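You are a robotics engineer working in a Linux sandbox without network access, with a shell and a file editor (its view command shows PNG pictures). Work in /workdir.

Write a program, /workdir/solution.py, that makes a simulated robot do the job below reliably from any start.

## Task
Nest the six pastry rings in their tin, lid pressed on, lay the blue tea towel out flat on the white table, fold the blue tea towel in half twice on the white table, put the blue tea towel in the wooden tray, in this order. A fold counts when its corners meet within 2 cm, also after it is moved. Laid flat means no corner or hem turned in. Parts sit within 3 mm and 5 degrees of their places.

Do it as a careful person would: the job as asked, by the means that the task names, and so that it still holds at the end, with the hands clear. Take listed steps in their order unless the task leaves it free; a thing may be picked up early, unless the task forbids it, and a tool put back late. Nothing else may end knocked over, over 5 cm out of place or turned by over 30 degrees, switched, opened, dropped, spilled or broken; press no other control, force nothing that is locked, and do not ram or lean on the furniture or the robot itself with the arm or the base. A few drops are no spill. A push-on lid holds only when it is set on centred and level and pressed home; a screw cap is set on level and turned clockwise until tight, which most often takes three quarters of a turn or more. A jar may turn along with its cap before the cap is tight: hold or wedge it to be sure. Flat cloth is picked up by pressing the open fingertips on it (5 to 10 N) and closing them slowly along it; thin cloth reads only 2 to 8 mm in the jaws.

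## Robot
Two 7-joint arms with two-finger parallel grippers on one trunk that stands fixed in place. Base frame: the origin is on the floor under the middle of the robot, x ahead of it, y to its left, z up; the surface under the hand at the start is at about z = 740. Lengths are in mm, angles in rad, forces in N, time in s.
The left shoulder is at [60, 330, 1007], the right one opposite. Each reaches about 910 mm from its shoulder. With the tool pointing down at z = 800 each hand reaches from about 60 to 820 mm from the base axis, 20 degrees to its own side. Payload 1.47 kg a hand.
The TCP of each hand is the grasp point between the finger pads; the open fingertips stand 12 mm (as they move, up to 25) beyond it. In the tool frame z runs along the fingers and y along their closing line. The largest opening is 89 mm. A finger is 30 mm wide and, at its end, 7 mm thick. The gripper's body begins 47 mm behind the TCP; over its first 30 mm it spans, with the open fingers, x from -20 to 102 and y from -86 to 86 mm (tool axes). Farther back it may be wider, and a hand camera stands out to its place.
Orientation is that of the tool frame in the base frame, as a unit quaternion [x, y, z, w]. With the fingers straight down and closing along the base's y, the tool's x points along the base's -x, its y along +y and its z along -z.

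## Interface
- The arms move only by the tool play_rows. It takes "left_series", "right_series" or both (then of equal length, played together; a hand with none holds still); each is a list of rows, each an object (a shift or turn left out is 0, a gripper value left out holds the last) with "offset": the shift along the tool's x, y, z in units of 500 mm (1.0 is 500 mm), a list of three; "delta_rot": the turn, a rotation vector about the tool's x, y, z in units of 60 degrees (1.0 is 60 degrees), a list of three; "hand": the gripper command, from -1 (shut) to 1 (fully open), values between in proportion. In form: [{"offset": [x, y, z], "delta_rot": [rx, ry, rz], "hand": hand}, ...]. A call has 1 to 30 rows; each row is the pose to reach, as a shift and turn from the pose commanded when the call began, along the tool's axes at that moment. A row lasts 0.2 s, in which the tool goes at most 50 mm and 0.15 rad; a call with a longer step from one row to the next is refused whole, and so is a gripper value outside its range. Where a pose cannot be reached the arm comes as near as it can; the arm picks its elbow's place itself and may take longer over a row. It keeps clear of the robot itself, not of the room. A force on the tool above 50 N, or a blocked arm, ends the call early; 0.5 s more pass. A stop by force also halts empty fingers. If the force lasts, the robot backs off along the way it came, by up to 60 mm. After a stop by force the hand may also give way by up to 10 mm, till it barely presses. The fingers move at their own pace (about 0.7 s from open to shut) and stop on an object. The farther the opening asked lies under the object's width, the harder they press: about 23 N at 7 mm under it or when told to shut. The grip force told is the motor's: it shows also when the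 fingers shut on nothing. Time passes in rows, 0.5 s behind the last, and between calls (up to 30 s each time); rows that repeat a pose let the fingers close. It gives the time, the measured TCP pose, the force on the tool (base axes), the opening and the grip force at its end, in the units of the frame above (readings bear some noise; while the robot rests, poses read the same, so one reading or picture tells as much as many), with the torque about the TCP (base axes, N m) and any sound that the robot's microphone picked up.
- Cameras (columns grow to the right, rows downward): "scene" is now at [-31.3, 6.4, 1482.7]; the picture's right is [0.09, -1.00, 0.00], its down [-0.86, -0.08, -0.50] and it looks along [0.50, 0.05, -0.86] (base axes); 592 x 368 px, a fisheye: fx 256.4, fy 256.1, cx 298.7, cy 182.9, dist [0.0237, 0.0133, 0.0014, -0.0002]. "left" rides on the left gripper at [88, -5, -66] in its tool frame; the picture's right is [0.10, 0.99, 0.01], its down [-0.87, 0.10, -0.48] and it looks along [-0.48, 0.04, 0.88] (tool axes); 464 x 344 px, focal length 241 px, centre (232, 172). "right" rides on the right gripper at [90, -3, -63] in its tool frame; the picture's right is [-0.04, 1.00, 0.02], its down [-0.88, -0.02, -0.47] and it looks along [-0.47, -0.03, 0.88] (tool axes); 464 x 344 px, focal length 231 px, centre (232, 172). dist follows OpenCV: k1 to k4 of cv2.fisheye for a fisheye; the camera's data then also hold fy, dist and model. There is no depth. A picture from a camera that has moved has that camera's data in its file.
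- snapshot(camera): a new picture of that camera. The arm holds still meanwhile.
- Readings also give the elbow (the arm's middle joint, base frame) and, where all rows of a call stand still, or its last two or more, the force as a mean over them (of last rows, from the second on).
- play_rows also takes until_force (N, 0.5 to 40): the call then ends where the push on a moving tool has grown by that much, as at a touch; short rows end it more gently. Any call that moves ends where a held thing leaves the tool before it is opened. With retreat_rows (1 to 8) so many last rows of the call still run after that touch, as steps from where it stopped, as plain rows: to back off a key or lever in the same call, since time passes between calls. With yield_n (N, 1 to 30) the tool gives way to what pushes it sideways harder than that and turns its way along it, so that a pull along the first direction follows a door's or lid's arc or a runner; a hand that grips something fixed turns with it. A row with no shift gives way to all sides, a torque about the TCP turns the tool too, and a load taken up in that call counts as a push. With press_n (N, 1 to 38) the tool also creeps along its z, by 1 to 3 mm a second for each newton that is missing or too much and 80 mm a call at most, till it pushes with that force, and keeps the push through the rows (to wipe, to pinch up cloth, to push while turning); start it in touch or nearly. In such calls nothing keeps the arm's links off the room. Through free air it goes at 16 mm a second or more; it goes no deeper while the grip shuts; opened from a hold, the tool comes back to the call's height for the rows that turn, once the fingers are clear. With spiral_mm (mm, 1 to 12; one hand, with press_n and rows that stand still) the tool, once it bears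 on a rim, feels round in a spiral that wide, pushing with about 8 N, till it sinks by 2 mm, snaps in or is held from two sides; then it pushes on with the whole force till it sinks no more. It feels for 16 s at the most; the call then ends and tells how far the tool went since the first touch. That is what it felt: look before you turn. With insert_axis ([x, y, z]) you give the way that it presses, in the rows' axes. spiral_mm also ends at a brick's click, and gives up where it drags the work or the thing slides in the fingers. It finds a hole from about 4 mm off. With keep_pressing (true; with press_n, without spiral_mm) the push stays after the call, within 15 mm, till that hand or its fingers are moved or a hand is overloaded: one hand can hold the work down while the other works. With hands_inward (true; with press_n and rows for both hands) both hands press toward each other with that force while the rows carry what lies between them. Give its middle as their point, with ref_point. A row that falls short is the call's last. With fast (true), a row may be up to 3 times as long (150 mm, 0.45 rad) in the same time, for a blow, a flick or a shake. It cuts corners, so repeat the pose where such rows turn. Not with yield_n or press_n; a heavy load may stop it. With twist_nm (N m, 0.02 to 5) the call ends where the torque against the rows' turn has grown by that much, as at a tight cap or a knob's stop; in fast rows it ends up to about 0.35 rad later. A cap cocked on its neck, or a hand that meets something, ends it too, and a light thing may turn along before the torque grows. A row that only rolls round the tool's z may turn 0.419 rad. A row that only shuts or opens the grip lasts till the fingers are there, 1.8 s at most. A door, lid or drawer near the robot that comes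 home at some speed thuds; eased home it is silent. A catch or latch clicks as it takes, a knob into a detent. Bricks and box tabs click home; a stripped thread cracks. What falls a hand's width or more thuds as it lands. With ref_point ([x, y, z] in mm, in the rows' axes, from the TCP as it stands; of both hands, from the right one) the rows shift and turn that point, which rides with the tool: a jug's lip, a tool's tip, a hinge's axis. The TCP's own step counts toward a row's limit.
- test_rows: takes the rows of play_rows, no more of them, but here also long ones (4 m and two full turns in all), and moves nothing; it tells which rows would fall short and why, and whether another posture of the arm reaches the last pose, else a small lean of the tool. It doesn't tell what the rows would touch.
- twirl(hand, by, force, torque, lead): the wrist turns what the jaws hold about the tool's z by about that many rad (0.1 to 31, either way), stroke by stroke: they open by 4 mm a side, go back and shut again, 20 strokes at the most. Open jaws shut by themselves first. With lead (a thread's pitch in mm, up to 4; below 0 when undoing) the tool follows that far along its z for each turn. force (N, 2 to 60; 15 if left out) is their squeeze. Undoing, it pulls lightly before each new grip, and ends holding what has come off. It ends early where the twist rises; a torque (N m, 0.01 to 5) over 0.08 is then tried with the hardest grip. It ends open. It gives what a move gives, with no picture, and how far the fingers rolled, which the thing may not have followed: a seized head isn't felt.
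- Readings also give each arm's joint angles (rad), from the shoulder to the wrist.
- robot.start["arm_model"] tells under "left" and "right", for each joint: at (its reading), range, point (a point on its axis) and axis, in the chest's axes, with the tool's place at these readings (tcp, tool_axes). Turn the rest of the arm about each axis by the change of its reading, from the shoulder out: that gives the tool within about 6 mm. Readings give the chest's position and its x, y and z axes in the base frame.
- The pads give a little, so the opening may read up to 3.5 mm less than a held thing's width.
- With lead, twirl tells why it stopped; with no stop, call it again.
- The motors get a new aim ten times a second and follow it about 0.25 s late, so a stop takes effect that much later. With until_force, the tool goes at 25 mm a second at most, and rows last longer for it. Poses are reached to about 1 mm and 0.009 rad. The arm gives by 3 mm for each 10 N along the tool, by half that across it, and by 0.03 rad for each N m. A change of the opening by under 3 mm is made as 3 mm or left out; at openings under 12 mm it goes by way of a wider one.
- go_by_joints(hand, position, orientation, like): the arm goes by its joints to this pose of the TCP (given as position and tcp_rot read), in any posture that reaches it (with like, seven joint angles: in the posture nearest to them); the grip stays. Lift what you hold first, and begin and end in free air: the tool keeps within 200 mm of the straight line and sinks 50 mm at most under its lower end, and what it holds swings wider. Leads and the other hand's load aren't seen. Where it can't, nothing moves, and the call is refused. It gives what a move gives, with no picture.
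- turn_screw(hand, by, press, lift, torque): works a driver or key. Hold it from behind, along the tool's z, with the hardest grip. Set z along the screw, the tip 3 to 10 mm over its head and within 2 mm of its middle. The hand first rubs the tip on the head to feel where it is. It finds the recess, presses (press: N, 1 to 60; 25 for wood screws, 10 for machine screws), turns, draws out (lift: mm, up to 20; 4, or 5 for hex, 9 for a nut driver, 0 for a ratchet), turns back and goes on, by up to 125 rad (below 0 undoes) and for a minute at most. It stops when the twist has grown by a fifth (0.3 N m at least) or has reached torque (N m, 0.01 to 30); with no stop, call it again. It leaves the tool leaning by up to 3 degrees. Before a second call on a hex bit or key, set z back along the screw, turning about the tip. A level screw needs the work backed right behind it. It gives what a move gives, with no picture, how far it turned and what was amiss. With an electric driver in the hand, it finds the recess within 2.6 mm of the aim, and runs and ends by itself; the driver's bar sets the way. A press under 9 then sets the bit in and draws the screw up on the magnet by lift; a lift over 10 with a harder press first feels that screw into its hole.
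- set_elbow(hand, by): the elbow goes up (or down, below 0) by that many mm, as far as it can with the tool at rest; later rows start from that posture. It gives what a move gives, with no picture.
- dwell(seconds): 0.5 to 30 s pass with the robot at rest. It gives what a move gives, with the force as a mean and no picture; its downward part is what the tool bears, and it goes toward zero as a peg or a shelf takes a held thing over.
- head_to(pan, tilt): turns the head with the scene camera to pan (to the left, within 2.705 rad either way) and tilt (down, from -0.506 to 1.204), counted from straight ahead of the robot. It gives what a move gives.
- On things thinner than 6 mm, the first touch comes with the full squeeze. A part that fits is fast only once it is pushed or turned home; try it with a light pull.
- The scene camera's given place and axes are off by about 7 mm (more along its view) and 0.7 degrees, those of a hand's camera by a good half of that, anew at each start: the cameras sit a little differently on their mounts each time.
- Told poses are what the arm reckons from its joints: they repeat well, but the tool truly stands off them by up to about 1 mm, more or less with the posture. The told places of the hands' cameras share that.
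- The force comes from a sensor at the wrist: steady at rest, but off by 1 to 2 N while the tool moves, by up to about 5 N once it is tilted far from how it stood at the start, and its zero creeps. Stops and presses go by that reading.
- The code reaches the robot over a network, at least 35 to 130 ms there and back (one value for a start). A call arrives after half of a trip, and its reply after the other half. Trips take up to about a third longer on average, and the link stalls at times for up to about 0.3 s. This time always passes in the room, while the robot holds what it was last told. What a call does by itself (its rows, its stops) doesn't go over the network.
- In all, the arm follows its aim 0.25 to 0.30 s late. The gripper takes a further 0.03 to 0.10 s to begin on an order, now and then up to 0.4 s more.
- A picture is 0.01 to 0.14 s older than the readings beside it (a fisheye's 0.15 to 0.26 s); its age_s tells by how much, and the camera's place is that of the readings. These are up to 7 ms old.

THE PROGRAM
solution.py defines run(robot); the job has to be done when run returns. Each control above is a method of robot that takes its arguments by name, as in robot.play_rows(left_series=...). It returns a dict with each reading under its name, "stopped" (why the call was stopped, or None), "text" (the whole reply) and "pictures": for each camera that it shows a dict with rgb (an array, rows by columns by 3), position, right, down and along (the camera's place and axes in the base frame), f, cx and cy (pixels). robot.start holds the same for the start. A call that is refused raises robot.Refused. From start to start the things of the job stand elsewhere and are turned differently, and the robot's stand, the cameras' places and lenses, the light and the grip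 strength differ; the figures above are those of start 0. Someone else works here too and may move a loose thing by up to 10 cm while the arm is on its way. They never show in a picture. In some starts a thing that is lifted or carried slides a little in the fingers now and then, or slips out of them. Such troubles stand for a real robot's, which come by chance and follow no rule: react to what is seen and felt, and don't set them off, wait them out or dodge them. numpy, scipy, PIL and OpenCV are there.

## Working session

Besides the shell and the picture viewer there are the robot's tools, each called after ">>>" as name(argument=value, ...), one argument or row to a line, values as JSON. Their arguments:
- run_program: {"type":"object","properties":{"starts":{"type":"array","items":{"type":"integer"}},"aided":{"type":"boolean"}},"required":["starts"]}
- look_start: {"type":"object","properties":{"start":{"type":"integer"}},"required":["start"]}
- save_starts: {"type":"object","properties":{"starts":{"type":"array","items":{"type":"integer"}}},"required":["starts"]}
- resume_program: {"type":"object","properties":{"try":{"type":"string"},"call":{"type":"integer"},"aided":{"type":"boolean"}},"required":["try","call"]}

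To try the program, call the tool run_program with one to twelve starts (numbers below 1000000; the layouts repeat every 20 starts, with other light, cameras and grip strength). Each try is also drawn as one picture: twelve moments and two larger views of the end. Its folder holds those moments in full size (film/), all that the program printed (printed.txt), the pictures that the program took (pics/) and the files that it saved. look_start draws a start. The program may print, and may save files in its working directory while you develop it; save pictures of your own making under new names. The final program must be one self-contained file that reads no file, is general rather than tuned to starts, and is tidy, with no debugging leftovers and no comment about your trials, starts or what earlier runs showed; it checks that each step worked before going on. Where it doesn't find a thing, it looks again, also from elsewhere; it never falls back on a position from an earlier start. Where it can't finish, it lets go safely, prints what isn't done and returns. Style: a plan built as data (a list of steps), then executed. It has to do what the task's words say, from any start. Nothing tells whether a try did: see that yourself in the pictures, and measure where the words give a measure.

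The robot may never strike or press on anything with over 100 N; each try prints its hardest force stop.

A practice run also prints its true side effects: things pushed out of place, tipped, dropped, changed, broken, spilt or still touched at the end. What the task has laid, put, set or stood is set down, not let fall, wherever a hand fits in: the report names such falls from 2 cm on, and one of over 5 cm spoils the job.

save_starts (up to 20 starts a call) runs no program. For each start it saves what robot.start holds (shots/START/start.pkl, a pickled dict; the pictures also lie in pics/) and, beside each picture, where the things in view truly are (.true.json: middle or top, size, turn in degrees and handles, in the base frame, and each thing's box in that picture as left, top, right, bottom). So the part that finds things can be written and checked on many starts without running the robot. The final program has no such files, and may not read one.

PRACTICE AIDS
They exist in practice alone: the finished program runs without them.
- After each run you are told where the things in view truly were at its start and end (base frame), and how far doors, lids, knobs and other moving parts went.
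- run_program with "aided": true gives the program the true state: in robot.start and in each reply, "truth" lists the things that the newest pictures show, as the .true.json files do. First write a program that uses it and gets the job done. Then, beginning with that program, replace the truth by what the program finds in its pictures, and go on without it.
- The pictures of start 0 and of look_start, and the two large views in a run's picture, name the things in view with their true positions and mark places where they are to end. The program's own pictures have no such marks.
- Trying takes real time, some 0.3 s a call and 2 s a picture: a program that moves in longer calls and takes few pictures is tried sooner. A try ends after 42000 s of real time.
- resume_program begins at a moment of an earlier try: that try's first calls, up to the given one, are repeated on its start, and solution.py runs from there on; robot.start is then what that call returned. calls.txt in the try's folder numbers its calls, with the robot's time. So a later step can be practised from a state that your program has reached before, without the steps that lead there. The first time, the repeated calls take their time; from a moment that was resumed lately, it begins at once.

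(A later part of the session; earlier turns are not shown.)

```bash
cd /workdir && sed -n 1600,2089p solution.py
```

```text
        border = self.border(views, middle)

        def strain(tip, hand):
            return max(distance(tip.place, SHOULDER[hand]) - FULL_REACH, 0) - 0.02 * SIDE[hand] * self.lane.local(tip.place)[1]

        def merit(choice):
            tip = choice[0]
            misses = sum(distance(tip.place, place) < 40 for place in self.tried)
            return (1000 * corner_likeness(views, tip, bench.z + 3) - 0.4 * self.lane.local(tip.place)[0]
                    - strain(*choice) - 400 * misses)

        choices = [(tip, min(HANDS, key=partial(strain, tip))) for tip in find_tips(border) if self.hands.room(tip.place) > ELBOW_ROOM]
        if not choices:
            self.hands.gather({"right": (border.mean(axis=0), -np.pi / 2)}, 60, floor=TRAY_FLOOR + 5)
            return "right"
        for spare in range(min(len(choices), 3))[::-1]:
            tip, hand = max(choices, key=merit)
            self.tried.append(tip.place)
            bench.park(OTHER[hand])
            self.take_tip(hand, tip, 0)
            if self.rig.opening(hand) < ONE_PLEAT or not spare:
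                return hand
            self.rig.shift([hand], z=-12)
            self.hands.release([hand], 52)
            self.rig.shift([hand], z=70)

    def take_lowest_corner(self, hand):
        """Draw the lowest corner of the hanging towel out over the table and pinch it; gives how far it hung."""
        hands, lane, holder, side = self.hands, self.lane, OTHER[hand], SIDE[hand]

        def held(across, height):
            return hands.spot(holder, lane.place((140, side * across)), height, lane.yaw - 0.4 * side)

        aside, yaw = lane.place((140, side * 310)), lane.yaw + side * 1.5 * np.pi
        hands.carry({holder: [hands.spot(holder, hands.tips(holder), 130), held(60, 600)],
                     hand: [hands.spot(hand, lane.place((200, side * 350)), 240),
                            hands.spot(hand, aside, 240, yaw, 0.55 * heading(yaw))]})
        self.tried.clear()
        hands.release([hand], OPEN)
        plane = Grid((-160, 200), (160, 550), 2.0)
        squares = blue_squares(hanging_dye(self.rig.look(hand), hands.tips(holder), lane.axes[0], plane), plane)
        length = plane.xy[squares, 1].max(initial=280) + 12
        hands.carry({holder: [held(140, length + 40), held(0, length - 40), held(-230, length - 215)]}, step=25)
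        view = self.look_down(hand, lane.place((140, side * 90)), 250, yaw)
        tip = farthest_tip(self.border([view], lane.place((140, side * 60)), 250), side * lane.axes[1])
        if side * lane.local(tip.place)[1] < -30 or self.hands.room(tip.place) < ELBOW_ROOM:
            raise Stuck("the towel's lowest corner did not come to lie in the open")
        self.take_tip(hand, tip, 2)
        return length

    def open_tips(self, view):
        """The tips that lie free in front of the hands."""
        with suppress(Stuck):
            return [tip for tip in find_tips(self.border([view]))
                    if self.lane.local(tip.place)[0] < 260 and self.hands.room(tip.place) > ELBOW_ROOM]
        return []

    def lay_loose_corners(self, length):
        """Spread the hands and trail the towel's loose corners onto the table behind them.

        The hand next to the uppermost corner keeps its hold and is given; the other one lets go.
        """
        hands, lane = self.hands, self.lane

        def ridge(depth, height, span):
            return {hand: hands.spot(hand, lane.place((depth, SIDE[hand] * span / 2 - 15)), height) for hand in HANDS}

        hands.carry(ridge(90, 350, hands.span()))
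        span = hands.stretch(min(length - 15, 480))
        hands.carry(together(ridge(20, 350, span), ridge(100, 270, span), ridge(350, 125, span)), step=25)
        tips = [lane.local(tip.place) for tip in self.open_tips(self.rig.look("scene"))]
        keeper = HANDS[int(min(tips, key=tuple)[1] < -15)] if tips else min(HANDS, key=self.rig.opening)
        self.lay_down(OTHER[keeper])
        return keeper

    def lay_down(self, hand):
        """Lay one hand's part of the towel down at the back, and raise the hand."""
        hands, place = self.hands, self.lane.place((330, 145 * SIDE[hand] - 15))
        if self.rig.opening(hand) > EMPTY:
            hands.carry({hand: hands.spot(hand, place, 40)})
        hands.release([hand], 50)
        hands.carry({hand: hands.spot(hand, place, 180)}, step=45)

    def take_next_corner(self, hand):
        """Pinch the loose corner that shares a short edge with the other hand's; False if it does not show."""
        lane, held = self.lane, self.hands.tips(OTHER[hand])
        view = self.look_down(hand, lane.place((160, -40 * SIDE[hand])), 250, lane.yaw + SIDE[hand] * np.pi)

        def misfit(tip):
            return abs(distance(at(tip.place, self.bench.z), held) - TOWEL_WIDTH + 70) + 50 * abs(tip.angle - np.pi / 2)

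        tips = [tip for tip in self.open_tips(view) if misfit(tip) < 75]
        if tips:
            self.take_tip(hand, min(tips, key=misfit), 1)
        else:
            self.bench.park(hand)
        return bool(tips)

    def take_short_edge(self, middle):
        """Pass the towel from hand to hand till they have the corners of a short edge; gives the hand that had its first."""
        keeper = self.take_any_tip(middle)
        for _ in range(7):
            length = self.take_lowest_corner(OTHER[keeper])
            if length > TOWEL_LENGTH - 20:
                keeper = self.lay_loose_corners(length)
                if not self.take_next_corner(OTHER[keeper]):
                    continue
                if self.rig.opening(keeper) < ONE_PLEAT:
                    return keeper
            keeper = OTHER[keeper]
            self.rig.go(keeper, self.hands.spot(keeper, self.lane.place((160, 70 * SIDE[keeper])), 110), step=30)
            self.lay_down(OTHER[keeper])
        raise Stuck("no short edge of the towel was found")

    def hanging_width(self):
        top, plane = at(self.lane.place((HANG_DEPTH, 0)), self.bench.z + HANG), Grid((-220, 90), (220, 240), 3.0)
        dye = ndimage.uniform_filter(hanging_dye(self.rig.look("scene"), top, self.lane.axes[1], plane), 5)
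        mask = largest_patch(ndimage.grey_closing(dye, 7) > max(0.15, 0.3 * np.percentile(dye, 99)))
        return mask.sum(axis=0).mean() * plane.cell

    def untwist(self, keeper):
        """Turn the hand whose corner was not seen till the towel hangs wide; gives the hands' span and turns."""
        swivel = [turns[::SIDE[keeper]] for turns in ((0.7, 1.2), (0.9, 1.6), (2.2, 1.6), (3, 1.2))]
        self.hands.carry(self.abreast(HANG_DEPTH, 220, 250, (0.5, 1)[::SIDE[keeper]]))
        widths = [0.0]
        for slack, stages in ((235, swivel[:1]), (205, swivel), (205, swivel[::-1])):
            self.hands.carry(together(*[self.abreast(HANG_DEPTH, HANG, slack, turns) for turns in stages]))
            span = self.hands.stretch(265)
            widths.append(self.hanging_width())
            if widths[-1] > TOWEL_WIDTH - 32 or widths[-1] > widths[-2] > 0:
                break
        return span, stages[-1]

    # Laying out, folding and putting away

    def end_corners(self, end):
        """The corners of the towel's far (1) or near (-1) end, which is slid clear of the things beside it."""
        for needed in (ELBOW_ROOM, ELBOW_ROOM, ELBOW_ROOM - 5):
            border = self.border(self.survey(170 + 50 * end, 200))
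            tips = {hand: corner_toward(border, (end, SIDE[hand]) @ self.lane.axes) for hand in HANDS}
            left, right = (tips[hand].place for hand in HANDS)
            if not -70 < distance(left, right) - TOWEL_WIDTH < 14 or not any(tip.square for tip in tips.values()):
                break
            if min(self.hands.room(left), self.hands.room(right)) > needed:
                return tips
            start = Frame((left + right) / 2, bearing(left - right) - np.pi / 2)
            if min(self.hands.room(start.place((-40 * end, side * SLIDE_SPAN / 2))) for side in (1, -1)) < 20:
                break
            aside = np.clip(-self.lane.local(start.origin)[1], -40, 40)
            self.hands.slide(start, Frame(start.place((30, aside)), self.lane.yaw), -40 * end)
        raise Stuck("the corners of the towel's end do not lie open")

    def hang(self):
        """Raise the towel by both hands and draw them apart; gives their span and turns, which keep the cameras apart."""
        span = min(self.hands.span() - 3, 265)
        turns = [np.interp(span, (190, 240, 260), (1.5, 1.3, 1))] * 2
        self.hands.carry(self.abreast(HANG_DEPTH, HANG, span, turns))
        return self.hands.stretch(300), turns

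    def trail(self, span, turns, short=0.0):
        """Trail the lower end of the towel, which hangs this much short, flat over the table; the rest is left in front."""
        stations = ((490, 475 - short), (240, 360 - short), (short - 30, 200), (130 - short, 120), (130 - short, 30))
        self.hands.carry(together(*[self.abreast(depth, height, span, turns) for depth, height in stations]))
        self.hands.release(HANDS, 50)
        self.hands.carry(self.abreast(130 - short, 140, span, turns), step=45)

    def trail_by_end(self, end):
        """Take the towel up by pleats behind the corners of an end, which spares their tips a crease, and trail it."""
        left, right = (tip.place for tip in self.end_corners(end).values())
        edge, span = Frame((left + right) / 2, bearing(left - right) - np.pi / 2), max(distance(left, right) - 32, 265)
        self.hands.gather({hand: (edge.place((-55 * end, SIDE[hand] * span / 2)), edge.yaw + SIDE[hand] * np.pi / 2)
                           for hand in HANDS}, 46)
        self.trail(*self.hang(), short=40)

    def open_out(self):
        """Lay the towel's far end open. If it was spread just now, turn it over, which brings up a corner that lies under."""
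        if self.just_spread:
            self.just_spread = False
            self.trail_by_end(-1)
            self.trail_by_end(1)
        else:
            self.bench.park(*HANDS)
            border = self.border([self.rig.look("scene")], half=600, cell=3.0)
            self.trail(*self.untwist(self.take_short_edge(border.mean(axis=0))))

    def lay_flat(self):
        """Take the towel up by its far corners, and draw it flat over the table's front edge."""
        hands, tips = self.hands, self.end_corners(1)
        with suppress(Stuck):
            hands.scoop(tips, 1, 38)
        missed = [hand for hand in HANDS if not EMPTY < self.rig.opening(hand) < 18]
        if missed:
            hands.release(missed, 52)
        for hand in missed:
            self.take_tip(hand, tips[hand], 1)
        span, turns = self.hang()
        way = [self.abreast(depth, height, span, turns) for depth, height in ((-45, HANG), (-45, 420), (60, 370), (240, 180))]
        hands.carry(together(*way, self.abreast(410, 50, span, (1.3, 1.3)), self.abreast(480, 16, span, (1.5, 1.5), 0.4)))
        hands.release(HANDS, 30)
        self.rig.shift(HANDS, z=35, opening=60)

    def draw_back(self):
        """Draw the flat towel back by its near end, which unrolls the tips that were pinched."""
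        start = self.sheet(0, 30)[0].frame
        self.hands.slide(start, Frame(start.place((-24, 0)), start.yaw), 38 - TOWEL_LENGTH / 2)

    def square_up(self):
        """Press the corners flat by pairs, and draw out the shorter diagonal till the towel lies square."""
        for round_ in range(3):
            sheet, _ = self.sheet(0, 16 if round_ else 30)
            press = partial(self.hands.press, stroke=max(48, 30 + 2 * sheet.blunt.max()))
            skew = distance(*sheet.corners[::2]) - distance(*sheet.corners[1::2]) - FOLD_SKEW
            short, long = ({"left": sheet.tip(index + 2), "right": sheet.tip(index)} for index in (int(skew > 0), int(skew <= 0)))
            if not round_:
                press(long)
            elif abs(skew) < 5:
                return
            press(short, pull=min(2 + 0.45 * abs(skew), 10))

    def uncurl(self):
        """Bend down those tips of the flat towel that pinching has left standing up."""
        sheet, _ = self.sheet(0, 16)
        for index, hand in enumerate(("right", "right", "left", "left")):
            tip = sheet.tip(index)
            for travel in (18, 30):
                tip, height = self.examine(hand, tip)
                if height < 8:
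                    break
                self.hands.arch(hand, tip, 7, 32, travel)

    def spread(self):
        self.open_out()
        self.lay_flat()
        self.draw_back()
        self.just_spread = True
        self.square_up()
        self.uncurl()

    def check_flat(self):
        if self.sheet(0)[0].blunt[1:3].max() > 16:
            raise Stuck("a corner of the towel is turned in")

    def fold(self):
        """Lift the towel by the middles of its long edges and draw both halves over the front edge together."""
        hands, lane, self.just_spread = self.hands, self.lane, False
        sheet, views = self.sheet(0)
        left, right = edge_middles(views, sheet.corners, self.bench.z + 3)
        crease = Frame((left + right) / 2, (2 * sheet.frame.yaw + bearing(left - right) - np.pi / 2) / 3)
        span, drop = distance(left, right) - 32, TOWEL_LENGTH / 2
        hands.gather({hand: (crease.place((ahead, SIDE[hand] * span / 2)), crease.yaw + SIDE[hand] * np.pi / 2)
                      for hand, ahead in zip(HANDS, (-1.5, 2))}, 46)
        held, end = partial(self.abreast, span=span - 3), drop - 14
        hands.carry({hand: shifted(self.rig.aim[hand], -2 * SIDE[hand] * crease.axes[1], drop - 20) for hand in HANDS})
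        hands.carry(together(held(lane.local(crease.origin)[0], drop + 25), held(-45, drop + 25), held(-45, drop - 50),
                             held(40, drop - 75), held(115, 120), held(end - 55, 55, lean=-0.2),
                             held(end - 28, 25, lean=-0.5), held(end, 12, lean=-0.5)), step=25)
        hands.release(HANDS, 26)
        hands.carry(together(held(end + 22, 52, lean=-0.5), held(end, 130)))

    def slide_to_edge(self, folds, across=-10):
        """Slide the folded towel till its loose ends overhang the table; gives its corners."""
        lane, length = self.lane, SHAPES[folds][2]
        for _ in range(4):
            sheet, _ = self.sheet(folds, 20)
            if np.abs(lane.local(sheet.corners[[0, 3]])[:, 0] + OVERHANG).max() < 9:
                return sheet.corners
            goal = Frame(lane.place((length / 2 - OVERHANG - 3, across)), lane.yaw)
            if folds == 1:
                self.hands.slide(sheet.frame, goal, -35)
            else:
                self.bench.park("left")
                self.hands.slide(sheet.frame, goal, -15, ["right"])
        raise Stuck("the towel did not slide to the table's edge")

    def lying_end(self):
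        """The frame of the end that lies on the table below the hands: its origin is the right corner."""
        lane = self.lane
        border = self.border([self.rig.look(hand) for hand in HANDS], lane.place((100, 0)), 220, 1.0)
        lines = np.arange(-70, 71, 2)
        depths = first_crossings(*lane.local(border).T, lines)
        end = depths < depths.min(initial=200) + 50
        if end.sum() < 50:
            raise Stuck("the towel's end did not come to lie on the table")
        slope, offset = np.polyfit(lines[end], depths[end], 1)
        edge = Frame(lane.place((offset, 0)), lane.yaw - slope)
        ahead, aside = edge.local(border).T
        corner = np.median(first_crossings(aside, ahead, np.arange(15, 55, 2)))
        if corner > 0:
            raise Stuck("the towel's end does not lie open")
        return Frame(edge.place((0, corner)), edge.yaw)

    def settle(self, tip, floor, turned=1.0):
        """Bend the four tips of the folded towel down on each other."""
        border, _ = self.look_closely("right", tip, turned, floor=floor)
        self.hands.arch("right", Tip(farthest_tip(border, -tip.inward).place, tip.inward, tip.angle), 12, 48, 30, floor, turned)

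    def fold_again(self):
        """Lift the folded towel by one side, trail the other side onto the table and lay the first back on it."""
        hands, lane = self.hands, self.lane
        corners = self.slide_to_edge(1)
        crease, loose = corners[2:]
        edge, width = Frame(loose, bearing(crease - loose)), distance(crease, loose)
        swings = np.linspace(-np.pi / 2, 0, 6)
        hands.carry(together(*[self.abreast(130, 150, 290, (2.5, 1), swing=swing) for swing in swings[[2, 0]]]), step=45)
        hands.carry({"left": hands.spot("left", crease, 100), "right": hands.spot("right", loose, 100)})
        beside = hands.clasp("right", loose, 1)
        hands.carry({"right": hands.spot("right", beside - 48 * lane.axes[1], 20, lean=-0.35 * lane.axes[1])})
        hands.scoop({"left": Tip(crease, unit((-1, -1) @ edge.axes), np.pi / 2)}, 1.5, 40, 1.5)
        grips = {"left": np.array([27, width - 31]), "right": np.array([36, edge.local(beside)[0] - 3])}
        held = partial(self.abreast, span=grips["left"][1] - grips["right"][1] - 3, turns=(3, 1), tilts=(0.25, 0))
        hands.carry(together(held(130, 200, swing=swings[0]), *[held(130, 335, swing=swing) for swing in swings]), step=25)
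        hands.carry(together(held(-45, 335), held(-45, 250), held(40, 225), held(325, 125)), step=25)
        end = Frame(lane.place((100, -(grips["left"][1] + grips["right"][1]) / 2)), lane.yaw)

        def over(ahead, height, lean, turns=(2.5, 1)):
            return {hand: hands.spot(hand, end.place(grips[hand] + (ahead, 7)), height, end.yaw + SIDE[hand] * turned * np.pi / 2,
                                     slant @ end.axes) for hand, turned, slant in zip(HANDS, turns, ((lean / 4, -0.25), (lean, 0)))}

        for _ in range(2):
            hands.carry(over(100, 110, 0, (3, 1)), step=15, hold=1)
            end = self.lying_end()
        hands.carry(together(over(60, 85, 0.3), over(20, 50, 0.5)), step=15)
        self.rig.move(over(0, 20, 0.5), step=5, hold=1, until_force=10)
        hands.release(HANDS, 30)
        hands.carry(over(-25, 50, 0.5), opening=70)
        hands.carry(over(20, 130, 0))
        tip = Tip(end.origin, unit((1, 1) @ end.axes), np.pi / 2)
        hands.press({"right": tip}, floor=5)
        self.settle(tip, 5)

    def slide_tray(self, *route):
        """Take the tray by the wall that faces the lane and slide it through these frames."""
        bench, hands, rig = self.bench, self.hands, self.rig

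        def at_wall(tray, height=16):
            return hands.spot("right", tray.place((-30, (TRAY_SIZE[1] - TRAY_WALL) / 2 - 3)), height, tray.yaw - np.pi)

        bench.travel({"right": at_wall(bench.tray, 40)}, opening=46)
        if not rig.go("right", at_wall(bench.tray), step=5, until_force=5):
            raise Stuck("the fingers did not get over the tray's wall")
        rig.grip(["right"], 0)
        if rig.opening("right") > EMPTY:
            rig.go("right", *map(at_wall, route), step=20, hold=1)
        rig.grip(["right"], 30)
        rig.shift(["right"], z=60)
        bench.look_at_tray(route[-1])
        if distance(bench.tray.origin, route[-1].origin) > 25:
            raise Stuck("the tray did not slide along")
        bench.tray = route[-1]

    def tray_route(self):
        """The tray's way from beside the lane, behind the towel, till it lies across the lane."""
        stations = [*np.linspace((350, -320, 0), (350, -130, np.pi / 2), 7), (295, -10, np.pi / 2)]
        return [Frame(self.lane.place((depth, across)), self.lane.yaw + turned) for depth, across, turned in stations]

    def put_away(self):
        """Draw the tray up, take the folded towel by both of its open corners and trail it in."""
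        bench, hands, lane = self.bench, self.hands, self.lane
        aside = max(range(0, 131, 10), key=lambda by: min(bench.table.place((0, by - TOWEL_LENGTH / 4))[0], EDGE_ROOM))
        corners = self.slide_to_edge(2, lane.local(bench.table.origin)[1] + aside)
        bench.find_tray()
        self.tray_home = self.tray_home or bench.tray
        self.slide_tray(*self.tray_route())

        start = lane.local(corners[[0, 3]].mean(axis=0))
        goal = lane.local(bench.tray.place((0, TOWEL_WIDTH / 4 - 9)))

        def held(edge, ahead, height, span, tilt=0.5):
            return self.abreast(edge[0] + 5 + ahead, height, span, (2, 2), tilts=(tilt, tilt), across=edge[1])

        for height in (200, 100):
            hands.carry(held(start, 0.3 * height, height, 220, CLASP_TILT), step=45)
        for hand, corner in (("right", corners[0]), ("left", corners[3])):
            hands.clasp(hand, corner, SIDE[hand])
            self.rig.shift([hand], -14 * SIDE[hand] * lane.axes[1], 4)
        span, rise = hands.span(), ((20, 45), (72, 100), (150, 150), (175, 170), (175, 220))
        hands.carry(together(*[held(start, *stage, span) for stage in rise]), step=20)
        hands.carry(together(*[held(goal, *stage, span) for stage in rise[::-1]]), step=20)
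        hands.carry(held(goal, 0, 22, span + 4), step=10, hold=1)
        hands.release(HANDS, 30)
        hands.carry(held(goal, 0, 56, 200), opening=70)
        hands.carry(held(goal, 20, 110, 260))
        tips = {hand: Tip(lane.place(goal + (0, SIDE[hand] * TOWEL_LENGTH / 4)), unit((1, -SIDE[hand]) @ lane.axes), np.pi / 2)
                for hand in HANDS}
        hands.press(tips, floor=TRAY_FLOOR + 5, turned=2.5)
        self.settle(tips["right"], TRAY_FLOOR + 5, 2.5)

    def check_put_away(self):
        bench = self.bench
        view = bench.find_tray()
        sheet = fit_sheet(self.border([view], bench.tray.origin, 260, height=TRAY_FLOOR + 5), bench.tray.yaw)
        if not sheet.measures(TOWEL_LENGTH / 2, TOWEL_WIDTH / 2, 24) or bench.off_tray(sheet.corners).max() > 10:
            raise Stuck("the towel does not lie folded in the tray")

    def return_tray(self):
        if self.tray_home:
            self.bench.find_tray()
            route = [self.tray_home, *self.tray_route()]
            reached = np.argmin([distance(frame.origin, self.bench.tray.origin) for frame in route[1:]])
            self.slide_tray(*route[reached::-1])
            self.tray_home = None

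    def check_tray_home(self):
        if self.tray_home:
            raise Stuck("the tray is not back in its place")
        self.check_put_away()

    def let_go(self):
        """Bring what the hands still hold of the towel down in the lane, put the tray back and clear the hands."""
        hands, rig = self.hands, self.rig

        def bring(depth, height):
            way = self.lane.place((depth, 0)) - np.mean([hands.tips(hand)[:2] for hand in hands.holding], axis=0)
            rig.move({hand: hands.spot(hand, hands.tips(hand)[:2] + way, height) for hand in hands.holding}, step=30)

        with suppress(Stuck):
            self.bench.park(*set(HANDS) - hands.holding)
        if any(hands.tips(hand)[2] > self.bench.z + 60 for hand in hands.holding):
            bring(150, 430)
            for hand in [hand for hand in hands.holding if rig.opening(hand) < EMPTY]:
                hands.release([hand], OPEN)
                self.bench.park(hand)
            if hands.holding:
                bring(380, 65 if len(hands.holding) == 2 else 35)
        if hands.holding:
            hands.release(list(hands.holding), 50)
        self.return_tray()
        self.bench.park(*HANDS)


# ---------------------------------------------------------------- the plan


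@dataclass
class Step:
    """A step of the job. Its functions raise Stuck where they fail.

    check: looks whether the step's result holds; the steps without one test theirs as they go.
    """
    name: str
    work: Callable
    let_go: Callable
    tries: int
    check: Optional[Callable] = None


def make_plan(bench):
    tin, towel, park = TinWork(bench), TowelWork(bench), partial(bench.park, *HANDS)
    return [
        Step("look over the table", bench.explore, park, 3),
        *[Step(f"nest the {name} ring", partial(tin.nest, radius), tin.let_go, 7)
          for name, radius in zip(RING_NAMES, RING_RADII)],
        Step("press the lid on", tin.close, tin.let_go, 7),
        Step("lay the towel out flat", towel.spread, towel.let_go, 10, towel.check_flat),
        Step("fold the towel in half", towel.fold, towel.let_go, 5, partial(towel.sheet, 1)),
        Step("fold the towel in half again", towel.fold_again, towel.let_go, 5, partial(towel.sheet, 2)),
        Step("put the towel in the tray", towel.put_away, towel.let_go, 4, towel.check_put_away),
        Step("slide the tray back to its place", towel.return_tray, park, 4, towel.check_tray_home),
        Step("clear the hands", park, park, 2),
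    ]


def succeeds(step, action):
    try:
        if action:
            action()
    except Stuck as trouble:
        print(f"{step.name}: {trouble}")
        return False
    return True


def run(robot):
    """Work through the plan; after a failure, go on behind the last step whose result holds."""
    plan, done = make_plan(Bench(robot)), 0
    while done < len(plan):
        step = plan[done]
        done += 1
        if succeeds(step, step.work) and succeeds(step, step.check):
            continue
        succeeds(step, step.let_go)
        step.tries -= 1
        if not step.check:
            done -= 1
        while done and not succeeds(plan[done - 1], plan[done - 1].check):
            done -= 1
        if step.tries <= 0 and step in plan[done:]:
            print("Not done:", "; ".join(step.name for step in plan[done:-1]))
            return
    print("Done.")
```

```bash
cd /workdir && ls; ls -d */142_* 2>/dev/null | head -20; D=$(ls -d */142_start241); ls $D; sed -n 335,400p $D/calls.txt | cut -c1-220
```

```text
__pycache__
dev
pics
runs
shots
solution.py
src
src_bak057
src_bak065
src_bak075
src_bak083
src_bak085
src_bak095
src_bak100
src_bak102
src_bak108
src_bak110
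src_bak111
src_bak113
src_bak114
src_bak128
src_bak139
src_bak142
start0
view
runs/142_start236
runs/142_start237
runs/142_start238
runs/142_start239
runs/142_start240
runs/142_start241
runs/142_start242
runs/142_start243
runs/142_start244
runs/142_start245
runs/142_start246
runs/142_start247
calls.txt
film
film.png
pics
printed.txt
solution.py
335 558.4 s play_rows
336 560.0 s play_rows
337 561.2 s play_rows
338 567.8 s play_rows
339 568.8 s play_rows
340 569.8 s play_rows
341 570.8 s play_rows
342 574.8 s play_rows
343 574.8 s snapshot
344 581.0 s play_rows
345 582.0 s set_elbow
346 583.5 s set_elbow
347 585.3 s play_rows
348 586.3 s set_elbow
349 588.1 s play_rows
350 589.6 s play_rows
351 591.8 s play_rows
352 594.1 s play_rows
353 598.1 s play_rows
354 600.3 s play_rows
355 601.1 s play_rows
356 602.9 s play_rows
357 605.2 s play_rows
358 608.2 s play_rows
359 610.4 s play_rows
360 611.2 s play_rows
361 615.2 s play_rows
362 616.3 s set_elbow
363 622.7 s play_rows
364 624.3 s play_rows
365 625.3 s play_rows
366 627.1 s play_rows
367 628.3 s play_rows
368 631.0 s play_rows
369 633.5 s play_rows
370 636.3 s play_rows
371 637.5 s play_rows
372 638.6 s play_rows
373 638.7 s snapshot
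374 641.5 s play_rows
375 644.3 s play_rows
376 645.9 s play_rows
377 646.9 s play_rows
378 652.2 s play_rows
379 654.0 s go_by_joints
380 658.1 s go_by_joints
381 658.1 s snapshot
382 662.9 s play_rows
383 663.0 s snapshot
384 667.5 s play_rows
385 667.5 s snapshot
386 672.3 s play_rows
387 672.4 s snapshot
388 676.6 s play_rows
389 678.2 s play_rows
390 679.4 s play_rows
391 686.9 s play_rows
392 688.0 s play_rows
393 689.2 s play_rows
394 690.3 s play_rows
395 694.3 s play_rows
396 694.3 s snapshot
397 696.7 s play_rows
398 697.6 s set_elbow
399 697.7 s snapshot
400 700.5 s play_rows
```

```bash
cd /workdir && cat dev/mk.sh; echo ----; cat dev/y_base.py; echo ----; cat dev/z_base.py; echo ----; cat dev/z41.py; echo ----; head -c 1500 dev/states142.py; echo; cat dev/g142.py | head -40
```

```text
#!/bin/bash
# usage: mk.sh experiment.py  -> solution.py = src + helpers + experiment
cd /workdir; cat src/*.py dev/x_base.py "$@" > solution.py; python3 -m py_compile solution.py
----
import inspect as _insp, traceback
def _fmt(x):
    if isinstance(x,Part): return 'Part(%s r%.0f %.2f)'%(r1(x.centre),x.radius,x.score)
    if isinstance(x,Tip): return 'Tip(%s to%.0f a%.2f)'%(r1(x.place),np.degrees(bearing(x.inward)),x.angle)
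    if isinstance(x,Sheet): return 'Sheet(%s blunt%s sides%s flaw%.1f)'%(x.corners.astype(int).tolist(),x.blunt.round().astype(int).tolist(),np.linalg.norm(x.corners-np.roll(x.corners,-1,0),axis=1).astype(int).tolist(),x.flaw)
    if isinstance(x,Frame): return 'Frame(%s %.1f)'%(r1(x.origin),np.degrees(x.yaw))
    if isinstance(x,np.ndarray): return str(r1(x)) if x.size<13 else 'array%s'%(x.shape,)
    if isinstance(x,(float,np.floating)): return '%.2f'%x
    if isinstance(x,(tuple,list)): return '('+', '.join(map(_fmt,x[:12]))+')'
    if isinstance(x,dict): return '{'+', '.join(k+':'+_fmt(v) for k,v in x.items())+'}'
    if isinstance(x,(View,Grid)) or hasattr(x,'rig'): return '.'
    return str(x)[:300]
def traced(f,name,after=None):
    def w(*a,**k):
        old=STATE['tag']; STATE['tag']=name
        try: r=f(*a,**k)
        finally: STATE['tag']=old
        log('<',name,_fmt(a),'->',_fmt(r),after(*a) if after else ''); return r
    return w
def trace(cls,*names,after=None):
    for n in names:
        if cls is None: globals()[n]=traced(globals()[n],n,after)
        else: setattr(cls,n,traced(getattr(cls,n),n,after))
def tintruth(*a):
    if 'ring tin' not in TRUTH: return ''
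    c=np.array(TRUTH['ring tin']['centre'])
    return 'TRUE tin %s '%c[:2]+' '.join('%s%s/%s'%(k[:7],(np.array(t['centre'])-c).astype(int),t.get('tilt')) for k,t in TRUTH.items() if ('pastry' in k or 'lid' in k) and distance(t['centre'][:2],c[:2])<45)
trace(Bench,'touch_table','find_tray','note','calibrate',after=lambda b,*a:_fmt((b.z,b.table,b.tray,b.parts)))
trace(None,'find_toppled'); trace(TinWork,'inspect','pick','stand_up','land','set_down','centre_ring','lower_into_tin')
trace(TinWork,'measure_nested','fetch','fish_out',after=lambda t,*a:_fmt((t.tin,t.hollow))+tintruth())
trace(None,'trace_nested')
def _tw(*a):
    t=TRUTH.get('blue tea towel'); return 'TOWEL %s open %s'%(np.array(t['own_corners']).astype(int).tolist(),t['lies_open']) if t else ''
trace(TowelWork,*[n for n in vars(TowelWork) if n.startswith(('take_','open_','lay_','fold','put_','check','hang','square','sheet','slide','lying','untw','draw_','end_','exam','uncurl','settle','trail'))],after=_tw)
trace(None,'fit_sheet',after=_tw)
trace(Hands,'stretch','gather','scoop','clasp','arch','press','slide',after=lambda h,*a:_fmt([h.rig.opening(k) for k in HANDS]))
def save_state(b):
    log('STATE',STATE['calls'],repr(dict(z=float(b.z),table=(b.table.origin.tolist(),float(b.table.yaw)),tray=(b.tray.origin.tolist(),float(b.tray.yaw)),tin=b.tin.centre.tolist(),mount={h:m.tolist() for h,m in b.rig.mount.items()},white={h:m.tolist() for h,m in b.rig.white.items()})))
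def load_state(b,s):
    b.z=s['z']; b.table=Frame(np.array(s['table'][0]),s['table'][1]); b.tray=Frame(np.array(s['tray'][0]),s['tray'][1]); b.tin=Part(np.array(s['tin']),TIN_RADIUS,1); b.rig.mount={h:np.array(m) for h,m in s['mount'].items()}; b.rig.white={h:np.array(m) for h,m in s['white'].items()}
----
def setup(robot):
    b=Bench(robot); f=b.rig.look('left').picture['f']; key=min(STATES,key=lambda k:abs(STATES[k]['f']-f)); load_state(b,STATES[key]); save_state(b)
    return b,TowelWork(b)
def tell(t,tag):
    for h in HANDS: snap(t.rig,h,tag.replace(' ','_'))
    c=np.array(TRUTH['blue tea towel']['own_corners']); c=np.c_[t.lane.local(c),c[:,2]-t.bench.z]
    if np.sort(cdist(c,c).ravel())[4]>250:
        k=np.argsort(c[:,0]); near=k[:2][np.argsort(c[k[:2],1])]; far=k[2:][np.argsort(c[k[2:],1])]; STATE['order']=[near[0],far[0],far[1],near[1]]
    print(tag,*['(%d,%d|%d)'%tuple(np.round(v)) for v in c[STATE.get('order',[0,1,2,3])]])
----
def run(robot):
    b,t=setup(robot)
    C=np.array([[189.4,-2.1],[351.5,-19.5],[365.2,218.0],[202.3,225.1]])
    snap(t.rig,'scene','begin'); towel('begin')
    t.slide_to_edge=lambda *a:C; ft=b.find_tray; b.find_tray=lambda:None
    def st(*route): b.tray=route[-1]
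    t.slide_tray=st
    _press=t.hands.press
    class End(Exception): pass
    def stop(*a,**k): raise End
    t.hands.press=stop
    try: t.put_away()
    except End: pass
    tell(t,'end')
----
STATES={241: {'z': 743.0, 'table': ([212.0, 0.0], -0.06981317007977318), 'tray': ([425.0, -375.0], -0.10471975511965978), 'tin': [486.0, 219.0], 'mount': {'left': [-1.1358273067254727, -0.8124245224052273, 5.286139750633439, -0.0014604628165054091, -0.002706871846636532, -0.0029952602073222345], 'right': [2.9841120189101784, -1.0490152391021894, 0.7443639353332533, -0.004222874306593448, -0.0035738348076687102, 0.0021762888842584535]}, 'white': {'left': [128.0, 105.5, 95.5], 'right': [134.5, 116.5, 103.5]}, 'f': 212.4}}

import numpy as np
from scipy.spatial.distance import pdist
D={236:[[441,-387,765],[445,-381,755],[443,-380,757],[445,-380,762]],
237:[[401,-289,762],[404,-289,752],[411,-280,753],[403,-287,761]],
238:[[384,-267,750],[389,-272,741],[392,-263,742],[388,-262,748]],
239:[[386,-344,756],[388,-343,749],[389,-341,750],[388,-341,754]],
240:[[533,-305,752],[533,-296,743],[532,-297,746],[532,-298,751]],
241:[[328,-296,756],[453,-411,750],[333,-292,750],[329,-295,754]],
242:[[357,-332,746],[362,-325,739],[364,-322,739],[358,-329,745]],
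243:[[459,-385,766],[458,-391,754],[459,-387,755],[458,-386,765]],
244:[[512,-245,752],[512,-253,745],[515,-246,748],[515,-245,750]],
245:[[478,-414,746],[487,-409,738],[487,-409,740],[483,-410,745]],
247:[[452,-278,757],[456,-275,743],[458,-271,744],[452,-274,752]]}
for k,c in D.items(): print(k,'%.1f'%pdist(np.array(c,float)).max(),end=' | ')
```

```bash
cd /workdir && grep -H "< clasp" runs/1[1-4]*/printed.txt | sed 's/printed.txt//' | cut -c1-170 | tail -120
```

```text
(no output)
```

```bash
cd /workdir && cat dev/x_base.py; ls runs | tail -70 | tr '\n' ' '; ls runs/144* runs/140*/ | head -40
```

```text
# ---- experiment helpers (never in the final program)
import time, pickle
LOG=open('log.txt','w')
def log(*a): print(*a,file=LOG,flush=True)
def r1(a): return np.round(np.asarray(a,float),1).tolist()
TRUTH={}
_call=Rig.call
STATE=dict(n=0,calls=0,tag='')
def call(self,control,**kw):
    t=time.time(); r=_call(self,control,**kw); STATE['calls']+=1
    for th in (r.get('truth') or []): TRUTH[th['name']]=th
    if control=='snapshot':
        STATE['n']+=1
        pickle.dump(dict(pic=r['pictures'][kw['camera']],truth=r.get('truth'),mount=self.mount.get(kw['camera']),white=self.white.get(kw['camera']),now={k:v for k,v in self.now.items() if k not in('pictures','truth')}),open('snap_%03d_%s_%s.pkl'%(STATE['n'],kw['camera'],STATE['tag']),'wb'))
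        log('  #%d snap %d %s'%(STATE['calls'],STATE['n'],kw['camera']))
    elif 'left_position' in r:
        hs=[h for h in HANDS if h+'_series' in kw or kw.get('hand')==h]
        log('  #%d'%STATE['calls'],control[:4],len(kw.get(hs[0]+'_series',[])) if hs else '',{k:v for k,v in kw.items() if 'series' not in k and k not in('like','orientation')} or '','t=%.0f real %.1f'%(r['time'],time.time()-t),(r['stopped'] or '')[:105]+(' J%s %s'%(r['left_joint angles'],r['right_joint angles']) if 'its limit' in (r['stopped'] or '') else ''),'REACH '+r['text'][max(0,r['text'].find('out of reach')-40):][:230] if 'out of reach' in r['text'] else '','HEARD '+r['text'].split('heard')[1][:20] if 'heard' in r['text'] else '',*[(h[0],r1(r[h+'_position']),r[h+'_contact_force'],r[h+'_gripper_width']) for h in hs])
    if 'left_position' in r and any(th['name']=='blue tea towel' for th in r.get('truth') or []):
        print(repr((STATE['calls'],STATE['tag'],TRUTH['blue tea towel']['own_corners'],TRUTH['blue tea towel']['top_z'],[r1(r[h+'_position'])+[r[h+'_gripper_width']] for h in HANDS])),file=CLOG,flush=True)
    return r
CLOG=open('corners.txt','w')
Rig.call=call
def snap(g,cam,tag=''):
    STATE['tag']=tag; v=g.look(cam); STATE['tag']=''; return v
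def towel(tag=''):
    t=TRUTH['blue tea towel']; c=np.array(t['own_corners'])
    log('TOWEL',tag,c.astype(int).tolist(),'open',t['lies_open'],'top',t['top_z'],'sides',[int(distance(c[i],c[(i+1)%4])) for i in range(4)],{k:v for k,v in t.items() if k not in('name','centre','corners','own_corners','lies_open','top_z','box')})
    return c
def begin(robot):
    for th in (robot.start.get('truth') or []): TRUTH[th['name']]=th
    return Rig(robot)
_paths=Rig.paths
def paths(self,goals,step,hold=0):
    P=_paths(self,goals,step,hold); n=len(next(iter(P.values())))
    Q={h:P.get(h,[self.aim[h]]*n) for h in HANDS}
    c=min(clearance(a,b) for a,b in zip(Q['left'],Q['right'])); sl=min(arm_slack(h,t) for h in P for t in P[h])
    if c<25 or sl<-6: log('  ! clearance %.0f slack %.0f'%(c,sl))
    return P
Rig.paths=paths
# A hand as balls in tool axes (x, y, z, radius): fingers, body, camera and wrist.
HAND_BALLS = np.array([(0, 0, 10, 24), (0, 0, -20, 34), (0, 42, -70, 36), (0, -42, -70, 36),
                       (0, 0, -115, 52), (0, 0, -170, 50), (0, 0, -240, 62),
                       (95, 0, -76, 32), (62, 0, -115, 22)], float)


def clearance(tool, other):
    """The gap between two hands."""
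    first, second = (hand[:3] + HAND_BALLS[:, :3] @ tool_axes(hand).T for hand in (tool, other))
    apart = np.linalg.norm(first[:, None] - second, axis=-1)
    return float((apart - HAND_BALLS[:, 3] - HAND_BALLS[:, 3:]).min())


128_start212 128_start213 128_start214 128_start215 128_start216 128_start217 128_start218 128_start219 128_start220 128_start221 128_start222 128_start223 130_start221 131_start221 132_start221 133_start213 133_start214 133_start217 133_start219 133_start304 133_start305 133_start306 133_start307 133_start308 133_start309 133_start310 133_start311 134_start304 135_start304 136_start304 137_start304 138_start304 139_start224 139_start225 139_start226 139_start227 139_start228 139_start229 139_start230 139_start231 139_start232 139_start233 139_start234 139_start235 140_start224 140_start229 140_start233 140_start235 140_start316 140_start317 140_start318 140_start319 140_start320 140_start321 140_start322 140_start323 141_start224 142_start236 142_start237 142_start238 142_start239 142_start240 142_start241 142_start242 142_start243 142_start244 142_start245 142_start246 142_start247 144_start241 runs/140_start224/:
calls.txt
corners.txt
film
film.png
log.txt
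pics
printed.txt
snap_001_scene_.pkl
snap_002_scene_find_tray.pkl
snap_003_right_find_tray.pkl
snap_004_left_calibrate.pkl
snap_005_right_calibrate.pkl
snap_006_left_.pkl
snap_007_right_.pkl
snap_008_left_.pkl
snap_009_right_.pkl
snap_010_left_.pkl
snap_011_right_.pkl
snap_012_left_.pkl
snap_013_right_.pkl
snap_014_left_.pkl
snap_015_right_.pkl
snap_016_left_.pkl
snap_017_right_.pkl
snap_018_left_inspect.pkl
snap_019_left_measure_nested.pkl
snap_020_left_inspect.pkl
snap_021_left_fetch.pkl
snap_022_left_measure_nested.pkl
snap_023_left_inspect.pkl
snap_024_left_fetch.pkl
snap_025_left_measure_nested.pkl
snap_026_left_inspect.pkl
snap_027_left_fetch.pkl
snap_028_left_measure_nested.pkl
snap_029_right_inspect.pkl
snap_030_left_inspect.pkl
snap_031_left_fetch.pkl
snap_032_left_inspect.pkl
```

```bash
cd /workdir && grep -H "< clasp" runs/1[34]*/log.txt | sed 's/log.txt//' | cut -c1-170 | tail -90
```

```text
runs/133_start213/:< clasp (., right, [280.6, 139.1], 1) -> [282.9, 138.9] (88.70, 3.60)
runs/133_start213/:< clasp (., right, [262.4, -119.2], -1) -> [264.6, -119.3] (88.40, 4.90)
runs/133_start213/:< clasp (., left, [271.6, 112.8], 1) -> [280.8, 112.1] (5.20, 4.00)
runs/133_start214/:< clasp (., right, [301.7, 55.9], 1) -> [305.7, 55.8] (88.80, 2.80)
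runs/133_start214/:< clasp (., right, [303.0, -118.2], -1) -> [302.4, -118.2] (88.30, 5.20)
runs/133_start214/:< clasp (., left, [299.1, 112.9], 1) -> [307.4, 112.6] (4.80, 4.30)
runs/133_start217/:< clasp (., right, [250.2, 157.4], 1) -> [256.1, 157.3] (88.80, 2.80)
runs/133_start217/:< clasp (., right, [250.7, -116.3], -1) -> [252.5, -116.3] (88.40, 4.80)
runs/133_start217/:< clasp (., left, [248.3, 115.6], 1) -> [255.5, 115.5] (4.80, 4.40)
runs/133_start219/:< clasp (., right, [272.2, 75.3], 1) -> [275.7, 75.4] (88.80, 2.60)
runs/133_start219/:< clasp (., right, [277.7, -118.4], -1) -> [281.6, -118.2] (88.40, 5.30)
runs/133_start219/:< clasp (., left, [267.2, 115.4], 1) -> [274.5, 115.6] (5.90, 5.00)
runs/133_start305/:< clasp (., right, [351.0, 40.5], 1) -> [354.9, 40.2] (88.90, 3.30)
runs/133_start305/:< clasp (., right, [346.7, -115.9], -1) -> [345.3, -115.8] (88.40, 4.40)
runs/133_start305/:< clasp (., left, [353.7, 117.4], 1) -> [362.6, 116.7] (4.80, 4.40)
runs/133_start306/:< clasp (., right, [295.9, 34.5], 1) -> [300.0, 34.7] (88.70, 2.80)
runs/133_start306/:< clasp (., right, [306.3, -123.2], -1) -> [309.0, -123.0] (88.30, 4.70)
runs/133_start306/:< clasp (., left, [281.4, 114.4], 1) -> [295.4, 115.2] (4.30, 3.70)
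runs/133_start307/:< clasp (., right, [328.3, 147.0], 1) -> [334.3, 147.4] (88.70, 2.70)
runs/133_start307/:< clasp (., right, [352.0, -118.9], -1) -> [355.3, -118.6] (88.40, 4.80)
runs/133_start307/:< clasp (., left, [325.1, 110.5], 1) -> [337.2, 111.5] (5.30, 4.40)
runs/133_start308/:< clasp (., right, [198.1, 68.6], 1) -> [204.0, 68.6] (88.50, 2.80)
runs/133_start308/:< clasp (., right, [203.1, -120.1], -1) -> [204.0, -120.1] (88.90, 5.20)
runs/133_start308/:< clasp (., left, [192.2, 117.5], 1) -> [204.0, 117.5] (5.90, 4.50)
runs/133_start309/:< clasp (., right, [235.1, 85.0], 1) -> [239.3, 84.7] (88.60, 2.90)
runs/133_start309/:< clasp (., right, [221.9, -115.6], -1) -> [223.8, -115.8] (88.60, 4.30)
runs/133_start309/:< clasp (., left, [232.3, 119.3], 1) -> [244.3, 118.3] (4.70, 4.00)
runs/133_start310/:< clasp (., right, [263.2, -35.3], 1) -> [267.5, -35.8] (88.30, 2.70)
runs/133_start310/:< clasp (., right, [254.4, -112.5], -1) -> [260.0, -113.2] (88.30, 6.50)
runs/133_start310/:< clasp (., left, [282.3, 113.9], 1) -> [285.8, 113.5] (5.10, 5.10)
runs/133_start311/:< clasp (., right, [258.2, 79.6], 1) -> [263.6, 80.0] (88.30, 3.20)
runs/133_start311/:< clasp (., right, [276.9, -116.6], -1) -> [279.1, -116.4] (88.30, 4.50)
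runs/133_start311/:< clasp (., left, [254.0, 109.6], 1) -> [261.3, 110.2] (4.80, 4.00)
runs/138_start304/:< clasp (., right, [319.0, 186.3], 1) -> [322.8, 186.3] (88.90, 3.10)
runs/138_start304/:< clasp (., right, [324.2, -118.3], -1) -> [321.5, -118.3] (88.90, 6.50)
runs/138_start304/:< clasp (., left, [309.5, 117.6], 1) -> [324.5, 117.5] (4.40, 4.40)
runs/140_start224/:< clasp (., right, [320.2, 183.9], 1) -> [322.8, 183.9] (88.80, 2.80)
runs/140_start224/:< clasp (., right, [321.4, -112.4], -1) -> [321.5, -112.4] (88.40, 4.00)
runs/140_start224/:< clasp (., left, [314.0, 115.7], 1) -> [322.5, 115.7] (4.40, 4.00)
runs/140_start229/:< clasp (., right, [234.6, 84.7], 1) -> [239.3, 84.3] (88.80, 3.60)
runs/140_start229/:< clasp (., right, [220.4, -114.8], -1) -> [221.9, -114.9] (88.80, 4.00)
runs/140_start229/:< clasp (., left, [231.7, 116.8], 1) -> [242.1, 115.9] (5.60, 4.00)
runs/140_start233/:< clasp (., right, [279.1, 137.7], 1) -> [282.8, 137.4] (88.50, 2.80)
runs/140_start233/:< clasp (., right, [261.7, -113.3], -1) -> [265.0, -113.5] (88.50, 4.50)
runs/140_start233/:< clasp (., left, [273.5, 116.5], 1) -> [281.1, 115.9] (4.80, 3.90)
runs/140_start235/:< clasp (., right, [210.7, 124.9], 1) -> [215.8, 125.4] (88.90, 3.60)
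runs/140_start235/:< clasp (., right, [210.6, 126.3], 1) -> [215.7, 126.8] (88.90, 3.90)
runs/140_start235/:< clasp (., right, [209.9, 125.8], 1) -> [213.8, 126.2] (88.40, 3.60)
runs/140_start316/:< clasp (., right, [252.0, 33.7], 1) -> [257.7, 34.1] (88.40, 2.80)
runs/140_start316/:< clasp (., right, [266.5, -115.9], -1) -> [267.6, -115.8] (88.40, 4.40)
runs/140_start316/:< clasp (., left, [241.6, 110.0], 1) -> [252.7, 110.7] (6.00, 4.40)
runs/140_start317/:< clasp (., right, [248.3, 154.5], 1) -> [256.7, 154.5] (88.90, 3.90)
runs/140_start317/:< clasp (., right, [249.9, -113.5], -1) -> [253.5, -113.5] (88.40, 4.40)
runs/140_start317/:< clasp (., left, [248.1, 116.0], 1) -> [256.5, 116.0] (4.70, 3.90)
runs/140_start318/:< clasp (., right, [227.0, 155.6], 1) -> [233.6, 156.2] (88.80, 2.80)
runs/140_start318/:< clasp (., right, [253.9, -116.8], -1) -> [258.6, -116.3] (88.30, 4.80)
runs/140_start318/:< clasp (., left, [229.1, 110.6], 1) -> [237.7, 111.4] (5.20, 4.10)
runs/140_start319/:< clasp (., right, [271.4, 64.7], 1) -> [275.4, 64.9] (89.00, 2.90)
runs/140_start319/:< clasp (., right, [286.5, -114.9], -1) -> [282.5, -115.1] (89.00, 6.70)
runs/140_start319/:< clasp (., left, [265.9, 110.6], 1) -> [275.6, 111.0] (5.10, 4.80)
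runs/140_start320/:< clasp (., right, [314.2, 129.8], 1) -> [320.2, 130.4] (88.80, 2.70)
runs/140_start320/:< clasp (., right, [342.2, -113.2], -1) -> [343.8, -113.1] (88.80, 4.10)
runs/140_start320/:< clasp (., left, [314.0, 112.0], 1) -> [322.0, 112.9] (4.30, 4.10)
runs/140_start321/:< clasp (., right, [196.8, 145.3], 1) -> [203.3, 144.8] (88.70, 3.60)
runs/140_start321/:< clasp (., right, [188.3, 15.1], -1) -> [193.1, 14.7] (88.70, 4.40)
runs/140_start321/:< clasp (., left, [200.6, 243.8], 1) -> [211.1, 243.0] (6.50, 4.10)
runs/140_start322/:< clasp (., right, [286.5, 123.2], 1) -> [290.5, 122.9] (88.90, 2.90)
runs/140_start322/:< clasp (., right, [275.8, -113.8], -1) -> [276.0, -113.8] (88.60, 4.30)
runs/140_start322/:< clasp (., left, [281.4, 114.5], 1) -> [291.9, 113.8] (4.30, 4.00)
runs/140_start323/:< clasp (., right, [269.2, 45.5], 1) -> [273.9, 46.0] (88.80, 3.20)
runs/140_start323/:< clasp (., right, [281.9, -120.1], -1) -> [288.4, -119.6] (88.80, 6.00)
runs/140_start323/:< clasp (., left, [264.8, 115.3], 1) -> [267.8, 115.6] (6.00, 4.40)
runs/144_start241/:< clasp (., right, [189.4, -2.1], -1) -> [193.8, -2.4] (88.40, 4.40)
runs/144_start241/:< clasp (., left, [202.3, 225.1], 1) -> [209.7, 224.6] (4.80, 4.00)
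```

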